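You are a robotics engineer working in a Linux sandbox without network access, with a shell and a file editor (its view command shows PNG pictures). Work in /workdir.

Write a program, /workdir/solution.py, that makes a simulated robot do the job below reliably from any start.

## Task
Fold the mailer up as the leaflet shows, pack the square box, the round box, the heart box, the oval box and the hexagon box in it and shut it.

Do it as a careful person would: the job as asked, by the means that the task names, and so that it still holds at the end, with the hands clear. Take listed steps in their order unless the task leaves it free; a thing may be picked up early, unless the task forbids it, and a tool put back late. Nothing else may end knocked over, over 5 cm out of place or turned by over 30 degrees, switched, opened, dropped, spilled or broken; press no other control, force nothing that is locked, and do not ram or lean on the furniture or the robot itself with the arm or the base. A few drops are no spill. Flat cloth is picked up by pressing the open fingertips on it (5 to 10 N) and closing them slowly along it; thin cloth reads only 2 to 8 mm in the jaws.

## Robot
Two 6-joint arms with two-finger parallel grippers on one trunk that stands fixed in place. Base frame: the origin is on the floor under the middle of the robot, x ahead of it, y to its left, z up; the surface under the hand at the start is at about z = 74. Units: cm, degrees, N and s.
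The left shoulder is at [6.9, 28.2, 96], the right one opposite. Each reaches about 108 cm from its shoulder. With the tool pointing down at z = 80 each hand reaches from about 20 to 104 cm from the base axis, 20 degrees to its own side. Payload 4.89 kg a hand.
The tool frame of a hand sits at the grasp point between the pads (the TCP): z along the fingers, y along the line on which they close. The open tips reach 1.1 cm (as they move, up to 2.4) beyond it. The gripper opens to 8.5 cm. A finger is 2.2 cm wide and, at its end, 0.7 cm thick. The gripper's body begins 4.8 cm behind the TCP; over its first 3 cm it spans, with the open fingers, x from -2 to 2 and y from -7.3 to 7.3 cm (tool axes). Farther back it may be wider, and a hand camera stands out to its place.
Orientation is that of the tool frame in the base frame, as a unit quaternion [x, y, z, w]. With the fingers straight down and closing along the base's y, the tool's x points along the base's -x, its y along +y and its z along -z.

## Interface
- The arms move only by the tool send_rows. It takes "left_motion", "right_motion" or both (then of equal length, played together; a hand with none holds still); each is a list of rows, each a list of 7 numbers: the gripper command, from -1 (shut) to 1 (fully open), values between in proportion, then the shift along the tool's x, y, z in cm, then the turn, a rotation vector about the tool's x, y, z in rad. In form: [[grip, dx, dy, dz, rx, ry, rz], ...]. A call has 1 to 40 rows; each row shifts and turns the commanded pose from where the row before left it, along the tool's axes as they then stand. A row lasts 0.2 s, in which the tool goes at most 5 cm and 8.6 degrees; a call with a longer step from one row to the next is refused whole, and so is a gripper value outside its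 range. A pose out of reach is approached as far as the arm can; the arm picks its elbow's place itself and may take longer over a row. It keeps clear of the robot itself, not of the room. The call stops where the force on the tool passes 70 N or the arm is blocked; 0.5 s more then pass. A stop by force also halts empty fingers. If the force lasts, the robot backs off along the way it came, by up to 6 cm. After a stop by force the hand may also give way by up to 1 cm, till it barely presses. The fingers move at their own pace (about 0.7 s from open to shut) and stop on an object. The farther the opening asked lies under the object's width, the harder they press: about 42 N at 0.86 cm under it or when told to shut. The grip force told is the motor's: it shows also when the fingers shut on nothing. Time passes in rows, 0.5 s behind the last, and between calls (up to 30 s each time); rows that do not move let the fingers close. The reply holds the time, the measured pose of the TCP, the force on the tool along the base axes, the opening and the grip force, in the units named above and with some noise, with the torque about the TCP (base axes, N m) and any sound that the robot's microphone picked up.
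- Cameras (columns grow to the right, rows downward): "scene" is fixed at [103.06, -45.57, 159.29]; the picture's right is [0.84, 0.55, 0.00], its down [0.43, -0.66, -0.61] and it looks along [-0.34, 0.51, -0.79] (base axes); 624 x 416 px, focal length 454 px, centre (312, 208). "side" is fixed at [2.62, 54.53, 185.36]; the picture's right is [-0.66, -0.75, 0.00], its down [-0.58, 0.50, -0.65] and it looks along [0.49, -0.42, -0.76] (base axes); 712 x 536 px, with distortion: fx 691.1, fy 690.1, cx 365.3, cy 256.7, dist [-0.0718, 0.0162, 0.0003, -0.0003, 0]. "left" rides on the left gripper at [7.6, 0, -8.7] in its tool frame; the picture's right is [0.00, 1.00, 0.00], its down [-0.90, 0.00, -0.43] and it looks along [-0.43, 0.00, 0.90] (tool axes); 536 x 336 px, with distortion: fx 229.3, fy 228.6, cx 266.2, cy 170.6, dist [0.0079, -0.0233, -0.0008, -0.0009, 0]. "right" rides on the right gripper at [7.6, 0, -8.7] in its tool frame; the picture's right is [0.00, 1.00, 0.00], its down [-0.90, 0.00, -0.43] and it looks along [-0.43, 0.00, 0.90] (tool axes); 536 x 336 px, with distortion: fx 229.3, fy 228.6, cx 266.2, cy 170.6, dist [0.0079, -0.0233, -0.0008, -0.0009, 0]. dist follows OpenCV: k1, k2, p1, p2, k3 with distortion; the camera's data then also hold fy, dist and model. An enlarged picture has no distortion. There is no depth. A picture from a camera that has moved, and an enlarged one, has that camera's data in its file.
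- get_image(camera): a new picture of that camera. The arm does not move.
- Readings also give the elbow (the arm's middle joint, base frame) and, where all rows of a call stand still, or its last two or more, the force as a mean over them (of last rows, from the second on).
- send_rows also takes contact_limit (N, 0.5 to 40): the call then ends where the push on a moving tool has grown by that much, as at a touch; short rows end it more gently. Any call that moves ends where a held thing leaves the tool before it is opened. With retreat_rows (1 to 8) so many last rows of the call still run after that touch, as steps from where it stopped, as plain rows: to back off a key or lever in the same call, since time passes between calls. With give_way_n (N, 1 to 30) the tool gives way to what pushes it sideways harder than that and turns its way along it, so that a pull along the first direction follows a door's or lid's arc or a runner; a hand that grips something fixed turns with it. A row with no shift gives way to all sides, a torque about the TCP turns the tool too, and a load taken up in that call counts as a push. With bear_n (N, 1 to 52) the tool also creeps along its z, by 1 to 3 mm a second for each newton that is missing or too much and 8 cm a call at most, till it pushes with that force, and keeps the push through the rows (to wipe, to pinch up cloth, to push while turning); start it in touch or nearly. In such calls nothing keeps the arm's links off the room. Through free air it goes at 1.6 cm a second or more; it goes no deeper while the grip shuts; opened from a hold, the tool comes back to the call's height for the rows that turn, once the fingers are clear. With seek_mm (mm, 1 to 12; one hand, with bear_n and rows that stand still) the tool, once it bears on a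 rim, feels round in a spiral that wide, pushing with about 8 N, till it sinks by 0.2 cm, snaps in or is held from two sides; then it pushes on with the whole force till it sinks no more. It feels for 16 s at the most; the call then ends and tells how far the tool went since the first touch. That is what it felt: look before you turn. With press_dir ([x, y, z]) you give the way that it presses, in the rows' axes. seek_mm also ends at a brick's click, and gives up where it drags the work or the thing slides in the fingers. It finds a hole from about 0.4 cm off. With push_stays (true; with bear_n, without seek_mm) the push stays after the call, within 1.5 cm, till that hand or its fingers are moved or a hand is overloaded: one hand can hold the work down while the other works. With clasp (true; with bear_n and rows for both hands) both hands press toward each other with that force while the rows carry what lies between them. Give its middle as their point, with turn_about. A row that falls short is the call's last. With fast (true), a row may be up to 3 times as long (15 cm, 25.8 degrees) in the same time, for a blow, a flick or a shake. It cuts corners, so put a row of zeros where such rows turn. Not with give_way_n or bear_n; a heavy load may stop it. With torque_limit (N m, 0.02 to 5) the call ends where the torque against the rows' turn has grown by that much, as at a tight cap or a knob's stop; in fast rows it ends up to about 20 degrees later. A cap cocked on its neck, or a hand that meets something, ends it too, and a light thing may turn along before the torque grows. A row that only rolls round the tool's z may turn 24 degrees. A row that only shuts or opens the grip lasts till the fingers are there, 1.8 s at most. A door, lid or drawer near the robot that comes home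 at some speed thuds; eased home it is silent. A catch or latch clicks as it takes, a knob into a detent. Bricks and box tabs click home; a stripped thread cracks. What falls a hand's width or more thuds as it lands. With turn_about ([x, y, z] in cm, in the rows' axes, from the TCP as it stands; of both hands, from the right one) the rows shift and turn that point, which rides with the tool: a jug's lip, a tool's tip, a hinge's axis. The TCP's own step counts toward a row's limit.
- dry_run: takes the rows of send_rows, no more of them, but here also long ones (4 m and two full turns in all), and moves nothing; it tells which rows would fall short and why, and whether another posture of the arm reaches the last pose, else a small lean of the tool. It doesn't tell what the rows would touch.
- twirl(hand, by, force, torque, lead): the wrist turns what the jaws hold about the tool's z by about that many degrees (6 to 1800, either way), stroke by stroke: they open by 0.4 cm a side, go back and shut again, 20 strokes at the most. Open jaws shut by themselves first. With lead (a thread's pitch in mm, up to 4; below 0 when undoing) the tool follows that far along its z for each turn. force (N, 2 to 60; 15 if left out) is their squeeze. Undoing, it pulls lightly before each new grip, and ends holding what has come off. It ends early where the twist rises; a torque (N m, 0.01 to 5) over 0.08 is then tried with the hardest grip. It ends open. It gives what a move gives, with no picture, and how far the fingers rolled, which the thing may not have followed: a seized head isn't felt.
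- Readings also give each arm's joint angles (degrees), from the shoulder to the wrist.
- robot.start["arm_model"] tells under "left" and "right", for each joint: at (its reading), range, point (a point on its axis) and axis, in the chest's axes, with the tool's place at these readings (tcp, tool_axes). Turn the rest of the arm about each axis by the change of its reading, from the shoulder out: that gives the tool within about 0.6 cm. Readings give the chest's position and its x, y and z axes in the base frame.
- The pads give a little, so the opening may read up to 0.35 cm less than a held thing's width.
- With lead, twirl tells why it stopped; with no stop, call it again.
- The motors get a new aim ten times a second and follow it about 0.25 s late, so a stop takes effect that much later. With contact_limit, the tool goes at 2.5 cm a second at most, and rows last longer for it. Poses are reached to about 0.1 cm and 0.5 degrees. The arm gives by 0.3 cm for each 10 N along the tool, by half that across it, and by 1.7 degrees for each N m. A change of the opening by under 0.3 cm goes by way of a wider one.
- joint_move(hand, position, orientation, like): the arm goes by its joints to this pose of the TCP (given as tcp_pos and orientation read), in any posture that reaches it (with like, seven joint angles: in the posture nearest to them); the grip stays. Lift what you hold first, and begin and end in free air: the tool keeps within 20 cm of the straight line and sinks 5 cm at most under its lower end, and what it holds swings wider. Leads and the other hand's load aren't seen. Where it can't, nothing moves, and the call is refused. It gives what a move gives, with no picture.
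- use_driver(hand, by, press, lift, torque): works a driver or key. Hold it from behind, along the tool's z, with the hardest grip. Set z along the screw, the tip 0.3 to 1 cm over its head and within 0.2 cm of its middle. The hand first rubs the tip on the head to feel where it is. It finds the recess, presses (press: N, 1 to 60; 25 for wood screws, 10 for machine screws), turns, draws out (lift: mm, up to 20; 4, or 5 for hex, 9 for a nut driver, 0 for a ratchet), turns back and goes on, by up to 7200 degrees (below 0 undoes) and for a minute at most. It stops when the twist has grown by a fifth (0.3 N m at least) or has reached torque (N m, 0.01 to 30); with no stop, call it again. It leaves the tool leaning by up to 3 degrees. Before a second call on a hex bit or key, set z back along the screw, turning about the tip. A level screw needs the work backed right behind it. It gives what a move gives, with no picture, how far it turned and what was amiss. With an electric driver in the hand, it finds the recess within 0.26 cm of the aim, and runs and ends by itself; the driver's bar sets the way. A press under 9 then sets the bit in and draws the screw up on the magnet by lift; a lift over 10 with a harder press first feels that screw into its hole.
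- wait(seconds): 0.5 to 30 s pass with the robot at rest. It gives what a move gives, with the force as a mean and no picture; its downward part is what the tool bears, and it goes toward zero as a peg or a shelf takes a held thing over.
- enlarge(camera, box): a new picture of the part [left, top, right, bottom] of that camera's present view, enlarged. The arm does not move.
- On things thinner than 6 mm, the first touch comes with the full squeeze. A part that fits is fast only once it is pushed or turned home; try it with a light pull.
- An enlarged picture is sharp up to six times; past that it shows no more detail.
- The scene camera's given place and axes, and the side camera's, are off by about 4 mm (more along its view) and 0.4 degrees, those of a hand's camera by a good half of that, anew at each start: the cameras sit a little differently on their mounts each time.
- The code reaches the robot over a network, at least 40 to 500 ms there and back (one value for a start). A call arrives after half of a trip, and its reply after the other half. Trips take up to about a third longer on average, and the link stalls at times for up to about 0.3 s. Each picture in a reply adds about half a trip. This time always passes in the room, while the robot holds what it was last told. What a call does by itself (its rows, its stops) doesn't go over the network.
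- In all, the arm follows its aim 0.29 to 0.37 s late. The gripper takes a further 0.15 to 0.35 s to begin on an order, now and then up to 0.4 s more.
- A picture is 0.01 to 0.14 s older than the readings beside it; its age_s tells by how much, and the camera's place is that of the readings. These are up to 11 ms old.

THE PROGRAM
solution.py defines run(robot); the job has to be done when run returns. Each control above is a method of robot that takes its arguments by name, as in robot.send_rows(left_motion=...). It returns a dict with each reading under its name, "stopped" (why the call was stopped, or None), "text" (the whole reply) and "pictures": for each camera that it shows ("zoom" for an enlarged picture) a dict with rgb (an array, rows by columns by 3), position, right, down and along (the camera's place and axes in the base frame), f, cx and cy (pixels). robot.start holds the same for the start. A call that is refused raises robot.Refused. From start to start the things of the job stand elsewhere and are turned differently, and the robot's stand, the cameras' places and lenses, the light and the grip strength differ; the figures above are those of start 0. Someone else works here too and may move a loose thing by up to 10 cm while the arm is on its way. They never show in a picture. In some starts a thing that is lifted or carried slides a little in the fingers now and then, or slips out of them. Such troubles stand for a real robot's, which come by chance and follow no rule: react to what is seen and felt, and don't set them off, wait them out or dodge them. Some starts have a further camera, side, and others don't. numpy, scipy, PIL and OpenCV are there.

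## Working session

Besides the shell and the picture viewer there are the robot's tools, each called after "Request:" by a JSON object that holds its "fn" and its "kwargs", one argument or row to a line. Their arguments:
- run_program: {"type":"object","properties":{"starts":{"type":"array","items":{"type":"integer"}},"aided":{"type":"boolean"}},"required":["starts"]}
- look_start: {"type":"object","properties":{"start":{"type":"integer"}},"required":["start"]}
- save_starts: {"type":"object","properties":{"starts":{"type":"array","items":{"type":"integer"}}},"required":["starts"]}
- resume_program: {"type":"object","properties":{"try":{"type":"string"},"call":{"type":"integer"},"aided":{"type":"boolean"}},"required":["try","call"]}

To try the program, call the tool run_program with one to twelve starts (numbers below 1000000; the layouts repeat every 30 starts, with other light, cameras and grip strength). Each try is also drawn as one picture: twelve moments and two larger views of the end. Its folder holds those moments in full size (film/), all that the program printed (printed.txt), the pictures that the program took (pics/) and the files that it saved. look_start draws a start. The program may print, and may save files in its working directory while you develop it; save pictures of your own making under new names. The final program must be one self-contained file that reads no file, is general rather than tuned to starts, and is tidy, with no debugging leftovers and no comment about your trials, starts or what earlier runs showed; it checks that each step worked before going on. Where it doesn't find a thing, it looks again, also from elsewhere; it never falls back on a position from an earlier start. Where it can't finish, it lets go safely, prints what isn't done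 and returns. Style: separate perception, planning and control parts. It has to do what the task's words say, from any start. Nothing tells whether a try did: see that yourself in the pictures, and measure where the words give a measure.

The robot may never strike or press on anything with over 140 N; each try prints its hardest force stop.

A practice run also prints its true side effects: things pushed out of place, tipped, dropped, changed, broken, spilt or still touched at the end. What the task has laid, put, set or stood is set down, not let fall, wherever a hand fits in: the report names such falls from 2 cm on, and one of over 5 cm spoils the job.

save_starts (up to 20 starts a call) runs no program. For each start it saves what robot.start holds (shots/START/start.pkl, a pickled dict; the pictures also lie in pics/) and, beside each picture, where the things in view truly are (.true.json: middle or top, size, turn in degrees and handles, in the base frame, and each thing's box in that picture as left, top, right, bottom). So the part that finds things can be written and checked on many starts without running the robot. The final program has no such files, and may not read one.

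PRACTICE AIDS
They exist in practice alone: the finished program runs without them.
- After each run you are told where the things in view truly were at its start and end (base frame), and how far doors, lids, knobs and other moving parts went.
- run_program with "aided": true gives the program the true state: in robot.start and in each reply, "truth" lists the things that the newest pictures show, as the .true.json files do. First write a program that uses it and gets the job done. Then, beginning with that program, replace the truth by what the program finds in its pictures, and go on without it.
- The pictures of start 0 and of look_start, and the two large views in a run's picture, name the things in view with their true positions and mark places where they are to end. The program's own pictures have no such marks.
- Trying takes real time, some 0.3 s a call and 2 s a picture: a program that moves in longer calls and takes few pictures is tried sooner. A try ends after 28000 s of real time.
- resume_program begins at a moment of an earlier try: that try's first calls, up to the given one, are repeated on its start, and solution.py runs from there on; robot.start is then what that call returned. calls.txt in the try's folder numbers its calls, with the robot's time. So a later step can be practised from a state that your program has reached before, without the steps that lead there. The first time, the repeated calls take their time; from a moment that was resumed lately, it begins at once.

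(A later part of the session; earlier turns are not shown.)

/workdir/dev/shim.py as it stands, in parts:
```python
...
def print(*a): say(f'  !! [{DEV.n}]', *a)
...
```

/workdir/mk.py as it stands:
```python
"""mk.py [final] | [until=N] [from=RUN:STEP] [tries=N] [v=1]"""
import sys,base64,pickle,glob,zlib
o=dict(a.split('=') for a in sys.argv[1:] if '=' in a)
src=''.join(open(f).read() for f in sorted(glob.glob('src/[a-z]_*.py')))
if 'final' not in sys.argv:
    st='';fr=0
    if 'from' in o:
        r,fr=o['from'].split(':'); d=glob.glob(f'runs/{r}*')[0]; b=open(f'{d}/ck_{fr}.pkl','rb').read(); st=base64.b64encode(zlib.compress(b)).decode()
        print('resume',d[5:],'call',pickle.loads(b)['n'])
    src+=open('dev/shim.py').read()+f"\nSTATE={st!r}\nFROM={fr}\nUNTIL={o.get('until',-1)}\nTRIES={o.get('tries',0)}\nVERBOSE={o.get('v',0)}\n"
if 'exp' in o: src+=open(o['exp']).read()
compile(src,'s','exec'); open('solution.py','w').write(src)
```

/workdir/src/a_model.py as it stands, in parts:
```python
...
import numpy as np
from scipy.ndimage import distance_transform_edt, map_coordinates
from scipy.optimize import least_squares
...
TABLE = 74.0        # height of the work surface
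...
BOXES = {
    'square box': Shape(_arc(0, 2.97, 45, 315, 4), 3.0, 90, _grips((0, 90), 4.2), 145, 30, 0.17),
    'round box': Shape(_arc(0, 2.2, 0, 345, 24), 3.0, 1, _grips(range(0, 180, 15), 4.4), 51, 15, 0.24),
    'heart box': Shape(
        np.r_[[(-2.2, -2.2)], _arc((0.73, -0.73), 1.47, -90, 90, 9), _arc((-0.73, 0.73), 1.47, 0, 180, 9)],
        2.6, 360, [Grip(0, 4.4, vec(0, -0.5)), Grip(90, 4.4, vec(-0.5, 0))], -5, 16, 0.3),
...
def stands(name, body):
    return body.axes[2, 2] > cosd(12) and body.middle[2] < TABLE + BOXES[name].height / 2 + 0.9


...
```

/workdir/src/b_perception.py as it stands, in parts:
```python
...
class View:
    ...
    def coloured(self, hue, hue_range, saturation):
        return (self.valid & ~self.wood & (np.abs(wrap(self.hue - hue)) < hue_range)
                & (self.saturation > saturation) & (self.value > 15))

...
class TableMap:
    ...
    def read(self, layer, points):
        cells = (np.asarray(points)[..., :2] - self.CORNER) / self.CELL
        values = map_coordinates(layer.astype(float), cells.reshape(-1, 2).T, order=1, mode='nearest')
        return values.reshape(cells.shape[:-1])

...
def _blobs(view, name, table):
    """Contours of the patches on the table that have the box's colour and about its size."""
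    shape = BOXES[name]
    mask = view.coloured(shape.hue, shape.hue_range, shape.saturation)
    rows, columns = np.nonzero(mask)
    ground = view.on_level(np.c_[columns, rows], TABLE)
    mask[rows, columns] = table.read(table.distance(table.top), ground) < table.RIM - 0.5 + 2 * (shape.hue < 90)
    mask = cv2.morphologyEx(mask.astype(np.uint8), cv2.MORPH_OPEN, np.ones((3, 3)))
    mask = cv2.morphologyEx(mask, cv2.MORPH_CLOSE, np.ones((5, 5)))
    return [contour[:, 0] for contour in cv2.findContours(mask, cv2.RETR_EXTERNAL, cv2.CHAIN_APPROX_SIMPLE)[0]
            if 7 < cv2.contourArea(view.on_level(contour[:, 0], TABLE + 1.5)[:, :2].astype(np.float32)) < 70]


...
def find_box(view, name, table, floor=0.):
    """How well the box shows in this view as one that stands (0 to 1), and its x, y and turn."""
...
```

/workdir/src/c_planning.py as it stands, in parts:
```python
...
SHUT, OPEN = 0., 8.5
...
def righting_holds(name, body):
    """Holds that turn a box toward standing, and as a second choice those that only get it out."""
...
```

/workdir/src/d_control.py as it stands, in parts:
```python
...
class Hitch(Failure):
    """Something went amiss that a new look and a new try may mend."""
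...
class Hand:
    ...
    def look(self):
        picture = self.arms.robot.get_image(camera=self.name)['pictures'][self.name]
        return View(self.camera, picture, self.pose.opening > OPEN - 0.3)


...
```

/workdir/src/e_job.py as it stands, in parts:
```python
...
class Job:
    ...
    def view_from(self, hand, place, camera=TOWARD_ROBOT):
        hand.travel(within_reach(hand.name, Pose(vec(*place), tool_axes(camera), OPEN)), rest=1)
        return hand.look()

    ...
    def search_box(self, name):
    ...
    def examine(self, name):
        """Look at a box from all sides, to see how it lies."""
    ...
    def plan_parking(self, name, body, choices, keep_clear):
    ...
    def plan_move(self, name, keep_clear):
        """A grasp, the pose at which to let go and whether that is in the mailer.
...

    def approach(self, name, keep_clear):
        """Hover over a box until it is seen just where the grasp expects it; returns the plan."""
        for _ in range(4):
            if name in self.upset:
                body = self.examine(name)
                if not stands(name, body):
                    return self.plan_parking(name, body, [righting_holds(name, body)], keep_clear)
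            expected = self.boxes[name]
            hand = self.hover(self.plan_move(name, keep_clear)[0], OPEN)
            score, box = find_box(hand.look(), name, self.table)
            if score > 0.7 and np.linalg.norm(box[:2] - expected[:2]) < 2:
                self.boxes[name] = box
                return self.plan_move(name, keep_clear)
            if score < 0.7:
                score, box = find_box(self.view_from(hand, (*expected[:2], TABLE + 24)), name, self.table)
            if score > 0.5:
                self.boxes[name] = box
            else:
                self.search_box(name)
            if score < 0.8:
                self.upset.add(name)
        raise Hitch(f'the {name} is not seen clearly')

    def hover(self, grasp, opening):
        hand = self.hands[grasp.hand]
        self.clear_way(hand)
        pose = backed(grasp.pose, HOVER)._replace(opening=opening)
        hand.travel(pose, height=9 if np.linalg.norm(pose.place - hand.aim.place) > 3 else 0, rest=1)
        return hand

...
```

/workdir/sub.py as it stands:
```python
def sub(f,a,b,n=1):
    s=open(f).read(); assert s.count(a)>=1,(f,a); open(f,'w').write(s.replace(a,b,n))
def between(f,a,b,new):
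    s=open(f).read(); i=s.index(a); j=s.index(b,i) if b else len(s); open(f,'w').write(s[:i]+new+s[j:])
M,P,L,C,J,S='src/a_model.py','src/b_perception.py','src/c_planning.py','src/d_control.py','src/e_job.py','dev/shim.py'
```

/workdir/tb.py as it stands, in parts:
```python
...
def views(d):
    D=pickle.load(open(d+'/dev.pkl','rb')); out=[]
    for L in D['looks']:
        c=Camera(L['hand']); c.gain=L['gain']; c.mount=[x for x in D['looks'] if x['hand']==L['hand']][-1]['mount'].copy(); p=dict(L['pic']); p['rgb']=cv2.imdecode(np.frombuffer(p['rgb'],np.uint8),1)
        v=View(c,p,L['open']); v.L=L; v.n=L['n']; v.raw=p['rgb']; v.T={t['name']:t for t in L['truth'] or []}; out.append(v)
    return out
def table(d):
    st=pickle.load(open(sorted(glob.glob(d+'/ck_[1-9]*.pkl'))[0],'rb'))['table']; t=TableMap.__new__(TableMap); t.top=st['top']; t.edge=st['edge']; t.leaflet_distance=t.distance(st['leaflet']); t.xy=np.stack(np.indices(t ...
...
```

View /workdir/pics/m.png

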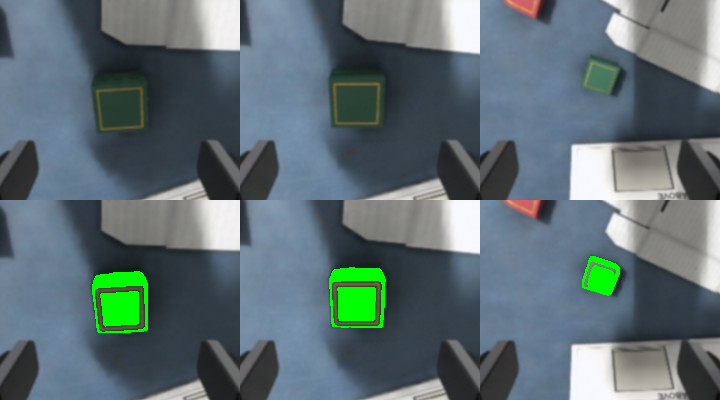

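```bash
cd /workdir && cp src/b_perception.py /tmp/old_p.py && python3 - <<'E'
from sub import *
sub(P,'''    mask = view.coloured(shape.hue, shape.hue_range, shape.saturation)
''','''    mask = view.coloured(shape.hue, shape.hue_range, shape.saturation).astype(np.uint8)
''')
sub(P,'''    mask = cv2.morphologyEx(mask.astype(np.uint8), cv2.MORPH_OPEN, np.ones((3, 3)))
    mask = cv2.morphologyEx(mask, cv2.MORPH_CLOSE, np.ones((5, 5)))
''','''    mask = binary_fill_holes(mask) & cv2.morphologyEx(mask, cv2.MORPH_CLOSE, np.ones((9, 9)))   # the gold line
    mask = cv2.morphologyEx(mask, cv2.MORPH_OPEN, np.ones((3, 3)))
    mask = cv2.morphologyEx(mask, cv2.MORPH_CLOSE, np.ones((5, 5)))
''')
sub(M,'from scipy.ndimage import distance_transform_edt','from scipy.ndimage import binary_fill_holes, distance_transform_edt')
between(J,'    def approach(self','    def hover(self','''    def approach(self, name, keep_clear):
        """Hover over a box until it is seen just where the grasp expects it; returns the plan."""
        for _ in range(4):
            if name in self.upset:
                body = self.examine(name)
                if stands(name, body):
                    return self.plan_move(name, keep_clear)
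                return self.plan_parking(name, body, [righting_holds(name, body)], keep_clear)
            expected, least = self.boxes[name], 0.7
            hand = self.hover(self.plan_move(name, keep_clear)[0], OPEN)
            score, box = find_box(hand.look(), name, self.table)
            if score < least:
                score, box = find_box(self.view_from(hand, (*expected[:2], TABLE + 24)), name, self.table)
                least = 0.8
            if score > 0.5:
                self.boxes[name] = box
            else:
                self.search_box(name)
            if score > least and np.linalg.norm(box[:2] - expected[:2]) < 2:
                return self.plan_move(name, keep_clear)
            if score < 0.8:
                self.upset.add(name)
        raise Hitch(f'the {name} is not seen clearly')

''')
E
cat > /tmp/t.py <<'E'
import sys; sys.path.insert(0,'/workdir')
from tb import *
from multiprocessing import Pool
O={}; exec(open('src/a_model.py').read()+open('/tmp/old_p.py').read(),O)
def one(d):
    t=table(d); out=[]; n=0
    for v in views(d):
        for b in BOXES:
            s0,p0=O['find_box'](v,b,t); s1,p1=find_box(v,b,t); n+=s1>.5
            if max(s0,s1)>.45 and (abs(s0-s1)>.05 or np.linalg.norm(p0[:2]-p1[:2])>.25): out.append((d[-2:],v.n,b[:3],round(float(s0),2),round(float(s1),2),None if p0 is None else round(float(np.linalg.norm(p0[:2]-p1[:2])),1)))
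    return n,out
with Pool(4) as p:
    R=p.map(one,sorted(glob.glob('runs/068_*')+glob.glob('runs/063_start4[0-5]')))
A=[o for n,x in R for o in x]; print(sum(n for n,x in R),'changed',len(A),'better',sum(o[4]>o[3] for o in A))
print('worse',[o for o in A if o[4]<=o[3]]); print('new',[o for o in A if o[3]<.5<o[4]])
E
time python3 /tmp/t.py
```

```text
1572 changed 46 better 44
worse [('40', 255, 'hea', 0.93, 0.93, 0.3), ('70', 262, 'hea', 0.95, 0.92, 0.9)]
new [('42', 78, 'hex', 0.0, 0.56, None), ('62', 37, 'squ', 0.42, 0.96, 0.7), ('62', 41, 'squ', 0.46, 0.96, 0.9), ('62', 45, 'squ', 0.47, 0.96, 0.8), ('62', 49, 'squ', 0.42, 0.96, 0.5), ('62', 59, 'squ', 0.46, 0.96, 0.8), ('62', 63, 'squ', 0.48, 0.97, 1.0), ('62', 67, 'squ', 0.42, 0.95, 0.5), ('62', 71, 'squ', 0.47, 0.94, 0.9), ('62', 81, 'squ', 0.43, 0.96, 0.5), ('62', 85, 'squ', 0.37, 0.96, 0.5), ('62', 89, 'squ', 0.38, 0.95, 0.5), ('67', 306, 'squ', 0.45, 0.94, 0.2)]
real	5m41.624s
user	8m55.629s
sys	0m5.197s
```

```bash
cd /workdir && python3 mk.py final && awk 'length>120' solution.py | wc -l && python3 -m py_compile solution.py && wc -l solution.py && ls runs | tail -5
```

```text
0
1850 solution.py
068_start67
068_start68
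068_start69
068_start70
068_start71
```

```bash
cd /workdir && sed -n 1,520p solution.py
```

```text
"""Fold a die-cut mailer, pack five small boxes in it and shut it.

The parts are: the model of the things, perception (hand cameras), planning
(where to work and how to grasp), control (the two arms) and the job's steps.
Units are cm, degrees and N.  The mailer's own frame has its origin under the
middle of its floor, x across, y toward the lid and z up from the table.
"""
import re
from collections import namedtuple
from contextlib import suppress
from functools import partial
from itertools import product

import cv2
import numpy as np
from scipy.ndimage import binary_fill_holes, distance_transform_edt, map_coordinates
from scipy.optimize import least_squares
from scipy.spatial.transform import Rotation


# =============================================================================
# Model
# =============================================================================

TABLE = 74.0        # height of the work surface
CARD = 0.3          # thickness of the card
X, Y, Z = np.eye(3)


class Failure(Exception):
    """A step could not be brought to its end."""


def vec(*values):
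    return np.array(values, float)


def unit(v):
    return np.asarray(v, float) / np.linalg.norm(v)


def sind(angle):
    return np.sin(np.radians(angle))


def cosd(angle):
    return np.cos(np.radians(angle))


def turn(axis, angle):
    return Rotation.from_rotvec(unit(axis) * np.radians(angle)).as_matrix()


def solid(outline, z=0.):
    return np.c_[outline, np.full(len(outline), z)]


def wrap(angle):
    return (angle + 180) % 360 - 180


class Frame:
    """A frame on the table; mirrored if need be, so that its x points away from the robot."""

    def __init__(self, x, y, yaw, mirrored=False):
        self.pose = vec(x, y, yaw)
        self.mirrored = mirrored
        self.origin = vec(x, y, TABLE)
        self.axes = turn(Z, yaw) @ np.diag([1., -1. if mirrored else 1., 1.])

    def at(self, pose):
        return Frame(*pose, self.mirrored)

    def world(self, points):
        return np.asarray(points, float) @ self.axes.T + self.origin

    def local(self, points):
        return (np.asarray(points, float) - self.origin) @ self.axes


Panel = namedtuple('Panel', 'parent hinge outward outline')

FLOOR_X, FLOOR_Y = 9.15, 7.15       # half size of the floor, to its creases
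WALL = 4.12                         # height of the walls
EAR_Y = 6.87                        # creases of the ears
ROLL_Y = -11.58                     # middle of the double crease on the front wall
LID_X, LID_Y, FLAP_Y = 8.7, FLOOR_Y + WALL, 24.58
TUCK = 3.3                          # depth of the lid's wings and flap


def _panels():
    def both(half):
        return np.array(half + [(-x, y) for x, y in reversed(half)])

    panels = {
        'floor': Panel(None, None, None, both([(FLOOR_X, -FLOOR_Y), (FLOOR_X, FLOOR_Y)])),
        'front wall': Panel('floor', -FLOOR_Y * Y, -Y, both([(9.3, -11.25), (9.3, -FLOOR_Y)])),
        'wall top': Panel('front wall', -11.25 * Y, -Y, both([(9.0, -11.92), (9.0, -11.25)])),
        'inner wall': Panel('wall top', -11.92 * Y, -Y, both([
            (3.15, -15.9), (3.6, -16.24), (6.35, -16.24), (6.9, -15.9), (8.55, -15.9), (8.85, -11.92)])),
        'back wall': Panel('floor', FLOOR_Y * Y, Y, both([(9.25, FLOOR_Y), (9.25, LID_Y)])),
        'lid': Panel('back wall', LID_Y * Y, Y, both([(LID_X, LID_Y), (LID_X, FLAP_Y)])),
        'flap': Panel('lid', FLAP_Y * Y, Y, both([(8.1, FLAP_Y), (7.05, 27.8)])),
    }
    for place, s in (('near', -1), ('far', 1)):
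        side, mirror = place + ' side', vec(s, 1)
        panels[side] = Panel('floor', s * FLOOR_X * X, s * X, mirror * [
            (FLOOR_X, -EAR_Y), (13.27, -EAR_Y), (13.27, EAR_Y), (FLOOR_X, EAR_Y)])
        panels[place + ' front ear'] = Panel(side, -EAR_Y * Y, -Y, mirror * [
            (9.55, -12.2), (12.05, -12.2), (13.08, -10.3), (13.08, -EAR_Y), (9.55, -EAR_Y)])
        panels[place + ' back ear'] = Panel(side, EAR_Y * Y, Y, mirror * [
            (9.55, EAR_Y), (13.08, EAR_Y), (13.08, 9.65), (12.05, 11.6), (9.55, 11.6)])
        panels[place + ' wing'] = Panel('lid', s * LID_X * X, s * X, mirror * [
            (LID_X, 11.8), (9.57, 12.1), (10.4, 12.75), (11.3, 13.9), (12, 15.3), (12, 22.45), (LID_X, 23.7)])
    return panels


PANELS = _panels()
BLANK_MIDDLE = vec(0, 6, 0)

# The three creases of the front wall, at the stages of its folding.
FRONT_FLAT, FRONT_CREASED, FRONT_RAISED, FRONT_SPRUNG, FRONT_LOCKED = (
    dict(zip(('front wall', 'wall top', 'inner wall'), angles))
    for angles in ((0, 0, 0), (0, 10, 24), (46, 12, 30), (52, 35, 68), (89, 89, 90)))


def panel_poses(frame, angles):
    """For each panel, the rotation and shift that take it from the flat blank into the room."""
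    poses = {}
    for name, panel in PANELS.items():
        if panel.parent is None:
            poses[name] = frame.axes, frame.world([0, 0, CARD / 2])
        else:
            axes, origin = poses[panel.parent]
            fold = turn(np.cross(panel.outward, Z), angles.get(name, 0))
            poses[name] = axes @ fold, origin + axes @ (panel.hinge - fold @ panel.hinge)
    return poses


def panel_polygons(frame, angles=None):
    """The outlines of the panels in the room; without angles, those of the flat blank."""
    return [solid(PANELS[name].outline) @ axes.T + origin
            for name, (axes, origin) in panel_poses(frame, angles or {}).items()]


# A grip is the direction in which the jaws close, the width there and the point to hold.
Grip = namedtuple('Grip', 'angle width point')
Shape = namedtuple('Shape', 'outline height period grips hue hue_range saturation')


def _arc(middle, radii, first, last, count):
    angles = np.linspace(first, last, count)
    return np.c_[cosd(angles), sind(angles)] * radii + middle


def _grips(angles, width):
    return [Grip(angle, width, vec(0, 0)) for angle in angles]


BOXES = {
    'square box': Shape(_arc(0, 2.97, 45, 315, 4), 3.0, 90, _grips((0, 90), 4.2), 145, 30, 0.17),
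    'round box': Shape(_arc(0, 2.2, 0, 345, 24), 3.0, 1, _grips(range(0, 180, 15), 4.4), 51, 15, 0.24),
    'heart box': Shape(
        np.r_[[(-2.2, -2.2)], _arc((0.73, -0.73), 1.47, -90, 90, 9), _arc((-0.73, 0.73), 1.47, 0, 180, 9)],
        2.6, 360, [Grip(0, 4.4, vec(0, -0.5)), Grip(90, 4.4, vec(-0.5, 0))], -5, 16, 0.3),
    'oval box': Shape(_arc(0, (2.7, 1.8), 0, 345, 24), 2.8, 180, _grips((90,), 3.6), 280, 38, 0.2),
    'hexagon box': Shape(_arc(0, 2.5, 0, 300, 6), 3.0, 60, _grips((30, 90, 150), 4.33), 23.5, 11.5, 0.3),
}

# A box that stands on the table is its x, y and turn; in any other position it is a Body.
Body = namedtuple('Body', 'middle axes')


def standing(name, box, floor=0.):
    return Body(vec(*box[:2], TABLE + floor + BOXES[name].height / 2), turn(Z, box[2]))


def stands(name, body):
    return body.axes[2, 2] > cosd(12) and body.middle[2] < TABLE + BOXES[name].height / 2 + 0.9


def box_corners(name, body):
    shape = BOXES[name]
    rings = np.concatenate([solid(shape.outline, end * shape.height / 2) for end in (-1, 1)])
    return rings @ body.axes.T + body.middle


# =============================================================================
# Perception
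# =============================================================================

FINGERS_IN_VIEW = np.array([    # what the open gripper hides of its camera's picture
    (0, 294), (28, 270), (86, 264), (136, 214), (158, 199), (186, 197), (197, 208), (197, 246), (174, 300),
    (218, 311), (314, 311), (358, 300), (335, 246), (337, 200), (372, 197), (392, 211), (448, 266),
    (506, 272), (536, 305), (536, 336), (0, 336)], np.int32)
MOUNT_SPREAD = vec(0.25, 0.25, 0.35, 0.25, 0.25, 0.25)     # how far off a hand camera may sit


class Camera:
    """What is learnt about one camera: its colour cast and the error of its mount."""

    def __init__(self, name):
        self.name = name
        self.gain = None
        self.mount = np.zeros(6)

    def balance(self, rgb):
        if self.gain is None:
            low, high = rgb.min(-1), rgb.max(-1)
            pale = (low > 0.7 * high) & (high < 252)
            white = rgb[pale & (low >= np.percentile(low[pale], 90))].mean(0)
            self.gain = (white.mean() / white).astype(np.float32)
        return rgb * self.gain


class View:
    """One picture, freed of distortion and colour cast."""

    def __init__(self, camera, picture, jaws_open=True):
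        self.camera = camera
        self.given_place = vec(*picture['position'])
        self.given_axes = np.array([picture['right'], picture['down'], picture['along']], float)
        self.focal = vec(picture['f'], picture.get('fy', picture['f']))
        self.centre = vec(picture['cx'], picture['cy'])
        rgb = np.asarray(picture['rgb'], np.float32)
        valid = np.ones(rgb.shape[:2], np.float32)
        cv2.fillPoly(valid, [FINGERS_IN_VIEW if jaws_open else cv2.convexHull(FINGERS_IN_VIEW)], 0)
        if picture.get('dist') is not None:
            lens = np.diag([*self.focal, 1.])
            lens[:2, 2] = self.centre
            rgb, valid = (cv2.undistort(image, lens, vec(*picture['dist'])) for image in (rgb, valid))
        self.valid = valid > 0.99
        self.rgb = rgb = camera.balance(cv2.GaussianBlur(rgb, (0, 0), 0.7))
        self.whiteness = rgb.min(-1) - 1.5 * np.ptp(rgb, axis=-1)
        self.hue, self.saturation, self.value = cv2.split(cv2.cvtColor(rgb, cv2.COLOR_RGB2HSV))
        greenish = rgb[..., 1] > 1.03 * rgb[..., ::2].max(-1)       # the floor, even where it glares
        warm = np.abs(self.hue - 55) < 20                           # card in the shade
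        self.card = self.valid & ~greenish & (self.saturation < np.where(warm, 0.2, 0.13)) & (self.value > 45)
        self.wood = (np.abs(self.hue - 32) < 6.5) & (self.saturation < 0.62 - self.value / 1250)
        self.mat = self.coloured(212, 22, 0.13)

    def coloured(self, hue, hue_range, saturation):
        return (self.valid & ~self.wood & (np.abs(wrap(self.hue - hue)) < hue_range)
                & (self.saturation > saturation) & (self.value > 15))

    def pose(self):
        mount = self.camera.mount
        tilt = Rotation.from_rotvec(mount[3:], degrees=True).as_matrix()
        return self.given_place + mount[:3] @ self.given_axes, tilt @ self.given_axes

    def project(self, points):
        place, axes = self.pose()
        seen = (points - place) @ axes.T
        return seen[..., :2] / np.maximum(seen[..., 2:], 0.5) * self.focal + self.centre

    def on_level(self, pixels, z):
        """Where the rays of these pixels meet the level z."""
        place, axes = self.pose()
        rays = (pixels - self.centre) / self.focal @ axes[:2] + axes[2]
        return place + rays * (z - place[2]) / np.minimum(rays[..., 2:], -1e-3)

    def paint(self, polygons):
        """Mask of the pixels that these polygons in the room cover."""
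        mask = np.zeros(self.valid.shape, np.uint8)
        for polygon in polygons:
            cv2.fillPoly(mask, [np.round(self.project(polygon) * 16).astype(np.int32)], 1, shift=4)
        return mask > 0


def sample(image, pixels, order=0):
    return map_coordinates(image.astype(np.float32), [pixels[..., 1], pixels[..., 0]], order=order)


class TableMap:
    """The table seen from straight above, put together from several views."""

    CELL = 0.5
    CORNER = vec(40, -80)
    SIZE = (180, 320)
    RIM = 2.0       # bare wood around the mat

    def __init__(self, views):
        cells = np.stack(np.indices(self.SIZE), -1)
        self.xy = cells * self.CELL + self.CORNER
        points = np.dstack([self.xy, np.full(self.SIZE, TABLE)])
        self.seen, self.card, self.mat = (
            sum(sample(getattr(view, layer), view.project(points)) for view in views)
            for layer in ('valid', 'card', 'mat'))
        mat = cv2.morphologyEx((self.mat > 0.6 * self.seen).astype(np.uint8), cv2.MORPH_OPEN, np.ones((5, 5)))
        count, labels, stats, _ = cv2.connectedComponentsWithStats(mat)
        wide = [i for i in range(1, count) if stats[i, cv2.CC_STAT_AREA] * self.CELL ** 2 > 300]
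        if not wide:
            raise Failure('the table is not in view')
        mat = np.isin(labels, wide)
        hull = cv2.convexHull(cv2.findNonZero(mat.astype(np.uint8)))
        self.top = cv2.fillConvexPoly(np.zeros(self.SIZE, np.uint8), hull, 1) > 0
        self.edge = self._near_edge(mat)
        self.leaflet_distance = None

    def _near_edge(self, mat):
        """The x of the table's edge that faces the robot."""
        columns = np.flatnonzero(mat.any(0))
        first = mat.argmax(0)[columns]
        first = first[np.abs(first - np.percentile(first, 25, method='lower')) <= 2]
        return self.CORNER[0] + (first.mean() - 0.5) * self.CELL - self.RIM

    def paint(self, polygons):
        mask = np.zeros(self.SIZE, np.uint8)
        for polygon in polygons:
            cells = (polygon[:, :2] - self.CORNER) / self.CELL
            cv2.fillPoly(mask, [np.round(cells[:, ::-1] * 16).astype(np.int32)], 1, shift=4)
        return mask > 0

    def distance(self, mask):
        """Map of the distance to the nearest cell of a mask."""
        return distance_transform_edt(~mask) * self.CELL if mask.any() else np.full(self.SIZE, 99.)

    def read(self, layer, points):
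        cells = (np.asarray(points)[..., :2] - self.CORNER) / self.CELL
        values = map_coordinates(layer.astype(float), cells.reshape(-1, 2).T, order=1, mode='nearest')
        return values.reshape(cells.shape[:-1])

    def mark_leaflet(self, frame):
        """Whatever else is white on the table is the leaflet on its stand."""
        away = self.distance(self.paint(panel_polygons(frame))) > 1.5
        white = self.top & away & (self.card > 0) & (self.mat == 0)
        white = cv2.morphologyEx(white.astype(np.uint8), cv2.MORPH_OPEN, np.ones((3, 3)))
        self.leaflet_distance = self.distance(cv2.morphologyEx(white, cv2.MORPH_CLOSE, np.ones((15, 15))) > 0)

    def find_blank(self):
        """Rough frame of the flat mailer: the place and turn at which its outline fits best."""
        share = (2 * self.card - self.seen) / np.maximum(self.seen, 1)
        half, spot = 56, self.CORNER + 56 * self.CELL
        share = np.pad(share.astype(np.float32), half)
        best = (0.6, None)
        for yaw in range(-90, 270, 3):
            offset = turn(Z, yaw)[:2] @ BLANK_MIDDLE
            inside = self.paint(panel_polygons(Frame(*(spot - offset), yaw)))[:2 * half, :2 * half]
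            depth = distance_transform_edt(inside)
            band = inside & (depth < 6)
            ring = ~inside & (distance_transform_edt(~inside) < 4)
            pattern = (band / band.sum() - ring / ring.sum()) / 2
            scores = cv2.matchTemplate(share, pattern.astype(np.float32), cv2.TM_CCORR)
            cell = np.unravel_index(scores.argmax(), scores.shape)
            if scores[cell] > best[0]:
                mirrored = yaw > 90
                place = self.CORNER + vec(*cell) * self.CELL - offset
                best = scores[cell], Frame(*place, yaw - 180 * mirrored, mirrored)
        return best[1]


def _edge_points(outline, spacing):
    """Points along a panel's edges, with the edges' directions and outward normals."""
    points, tangents = [], []
    for a, b in zip(outline, np.roll(outline, -1, 0)):
        count = int(np.linalg.norm(b - a) / spacing)
        for i in range(1, count):
            points.append(a + (b - a) * i / count)
            tangents.append(unit(b - a))
    points, tangents = solid(points), solid(tangents)
    sense = np.sign(cv2.contourArea(outline.astype(np.float32), oriented=True))
    return points, tangents, sense * np.cross(tangents, Z)


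EDGES = {name: _edge_points(thing.outline, spacing)
         for things, spacing in ((PANELS, 0.4), (BOXES, 0.1)) for name, thing in things.items()}


def _face(view, pose):
    """Offset from a panel's middle plane to the face that the camera sees."""
    axes, origin = pose
    return np.sign((view.pose()[0] - origin) @ axes[:, 2]) * CARD / 2 * Z


def silhouette(view, frame, angles):
    polygons = []
    for name, pose in panel_poses(frame, angles).items():
        polygons.append((solid(PANELS[name].outline) + _face(view, pose)) @ pose[0].T + pose[1])
    return cv2.morphologyEx(view.paint(polygons).astype(np.uint8), cv2.MORPH_CLOSE, np.ones((5, 5))) > 0


def _outline(view, frame, angles):
    """For each panel, its points on the mailer's silhouette, with their pixels and outward normals."""
    cover = silhouette(view, frame, angles)
    for name, pose in panel_poses(frame, angles).items():
        flat, tangents, outward = EDGES[name]
        flat = flat + _face(view, pose)
        pixels, ahead, beyond = (view.project(p @ pose[0].T + pose[1])
                                 for p in (flat, flat + 0.1 * tangents, flat + 0.1 * outward))
        normals = (ahead - pixels)[:, ::-1] * (1, -1)
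        normals /= np.linalg.norm(normals, axis=1, keepdims=True) + 1e-9
        normals *= np.sign(((beyond - pixels) * normals).sum(1, keepdims=True))
        free = (sample(cover, pixels + 2.5 * normals) == 0) & (sample(cover, pixels + 5 * normals) == 0)
        if free.any():
            yield name, flat[free], pixels[free], normals[free]


def _match_edges(view, frame, angles, reach):
    """Pair points of the mailer's silhouette with the card's edges in the picture."""
    steps = np.arange(-reach - 1, reach + 1.25, 0.5)
    for name, flat, pixels, normals in _outline(view, frame, angles):
        lines = pixels[:, None] + steps[:, None] * normals[:, None]
        profile = sample(view.whiteness, lines, 1)
        drop = profile[:, :-2] - profile[:, 2:]
        inside, outside = (sample(view.saturation, lines[:, 1:-1] + way * normals[:, None], 1) for way in (-2, 3))
        strength = (inside < 0.22) * np.clip(8 * (outside - inside), 0, 1) * drop / (np.abs(profile[:, :-2]) + 40)
        peak = steps[1:-1][(strength * (1 - 0.3 * np.abs(steps[1:-1]) / reach)).argmax(1)]
        weights = np.maximum(drop, 0) ** 2 * (np.abs(steps[1:-1] - peak[:, None]) <= 2)
        offsets = weights @ steps[1:-1] / (weights.sum(1) + 1e-9)
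        found = sample(view.valid, lines).all(1) & (strength.max(1) > 0.07)
        if found.any():
            yield view, name, flat[found], normals[found], (pixels + offsets[:, None] * normals)[found]


def agreement(views, frame, angles):
    """The share of the silhouette that parts mailer from mat (upright or level edges, whichever is less)."""
    hits, checked = np.zeros(2), np.zeros(2)
    for view in views:
        for _, _, pixels, normals in _outline(view, frame, angles):
            inner, outer = pixels - 4 * normals, pixels + 5 * normals
            telling = sample(view.valid, inner) * sample(view.mat | view.card, outer)
            checked += telling @ normals ** 2
            hits += telling * (sample(view.mat, outer) > sample(view.mat, inner)) @ normals ** 2
    return np.min(hits / np.maximum(checked, 15))


def fit_mailer(views, frame, angles, free=(), calibrate=False):
    """Fit the mailer's place, the free hinges and, if asked, the cameras' mounts to the views.

    Returns the frame, the angles and how well they agree with the views.
    """
    cameras = list({view.camera.name: view.camera for view in views}.values()) if calibrate else []
    first = np.r_[frame.pose, [angles[name] for name in free], *[camera.mount for camera in cameras]]
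    prior = np.r_[first[:3 + len(free)], np.zeros(6 * len(cameras))]
    spread = np.r_[3, 3, 10, [3] * len(free), np.tile(MOUNT_SPREAD / 4, len(cameras))]

    def unpack(values):
        for camera, mount in zip(cameras, values[3 + len(free):].reshape(-1, 6)):
            camera.mount = mount.copy()
        return frame.at(values[:3]), {**angles, **dict(zip(free, values[3:]))}

    def gaps(values, matches):
        poses = panel_poses(*unpack(values))
        return np.concatenate([[]] + [
            ((view.project(flat @ poses[name][0].T + poses[name][1]) - pixels) * normals).sum(1)
            for view, name, flat, normals, pixels in matches])

    values = first
    for reach in (12, 8, 4, 3):
        matches = [match for view in views for match in _match_edges(view, *unpack(values), reach)]
        scale = reach / 4

        def errors(trial):
            gap = gaps(trial, matches) / scale
            return np.r_[scale * np.sign(gap) * np.sqrt(np.log1p(gap ** 2)), (trial - prior) / spread]

        values = least_squares(errors, values, max_nfev=12).x
    return *unpack(values), agreement(views, *unpack(values))


def coverage(views, frame, angles):
    """The pixels of card that the silhouette covers, less all others that it covers."""
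    covers = [silhouette(view, frame, angles) for view in views]
    return sum(2 * (cover & view.card).sum() - (cover & view.valid).sum() for view, cover in zip(views, covers))


def rough_frame(views, frame, angles):
    """The frame, not far from this one, at which the silhouette covers the card best."""
    for shifts, turns in ((range(-12, 13, 2), (0,)), ((-1, 0, 1), range(-30, 31, 5)), ((-1, 0, 1), (-2, 0, 2))):
        frame = max((frame.at(frame.pose + change) for change in product(shifts, shifts, turns)),
                    key=lambda frame: coverage(views, frame, angles))
    return frame


def rough_angles(views, frame, angles, name):
    """The angles, with one hinge set so that the silhouette covers the card best."""
    def score(state):
        return coverage(views, frame, {**angles, **state}) - 0.3 * abs(state[name] - angles.get(name, 0))

    if name == 'front wall':
        states = FRONT_FLAT, FRONT_CREASED, FRONT_RAISED, FRONT_SPRUNG, FRONT_LOCKED
    elif name.endswith('ear'):      # it shows only while it sticks out; folded in, it is white on white
        states = [{name: angle} for angle in (*range(-40, 0, 5), angles.get(name, 0))]
    else:
        states = [{name: angle} for angle in range(0, 115, 5)]
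    return {**angles, **max(states, key=score)}


def mismatch(view, frame, angles, table):
    """The share of the band along the mailer's outline that shows the wrong thing."""
    cover = silhouette(view, frame, angles)
    inside, outside = distance_transform_edt(cover), distance_transform_edt(~cover)
    inner, outer = (view.valid & (12 < depth) & (depth < 30) for depth in (inside, outside))
    outer &= view.on_level(np.dstack(np.indices(cover.shape)[::-1]), TABLE)[..., 0] > table.edge
    return ((inner & view.mat).sum() + (outer & view.card).sum()) / max((inner | outer).sum(), 1)


COMPASS = _arc(0, 1, 0, 352, 45).T      # a blob is compared with a box by its extent in these directions


def _blobs(view, name, table):
    """Contours of the patches on the table that have the box's colour and about its size."""
    shape = BOXES[name]
    mask = view.coloured(shape.hue, shape.hue_range, shape.saturation).astype(np.uint8)
    ground = view.on_level(np.c_[columns, rows], TABLE)
    mask[rows, columns] = table.read(table.distance(table.top), ground) < table.RIM - 0.5 + 2 * (shape.hue < 90)
    mask = binary_fill_holes(mask) & cv2.morphologyEx(mask, cv2.MORPH_CLOSE, np.ones((9, 9)))   # the gold line
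    mask = cv2.morphologyEx(mask, cv2.MORPH_OPEN, np.ones((3, 3)))
    mask = cv2.morphologyEx(mask, cv2.MORPH_CLOSE, np.ones((5, 5)))
    return [contour[:, 0] for contour in cv2.findContours(mask, cv2.RETR_EXTERNAL, cv2.CHAIN_APPROX_SIMPLE)[0]
            if 7 < cv2.contourArea(view.on_level(contour[:, 0], TABLE + 1.5)[:, :2].astype(np.float32)) < 70]


def _overshoot(view, blob, corners):
    return (view.project(corners) @ COMPASS).max(0) - (blob @ COMPASS).max(0)


def _overlap(view, blob, corners):
    model, seen = (cv2.convexHull(points.astype(np.float32)) for points in (view.project(corners), blob))
```

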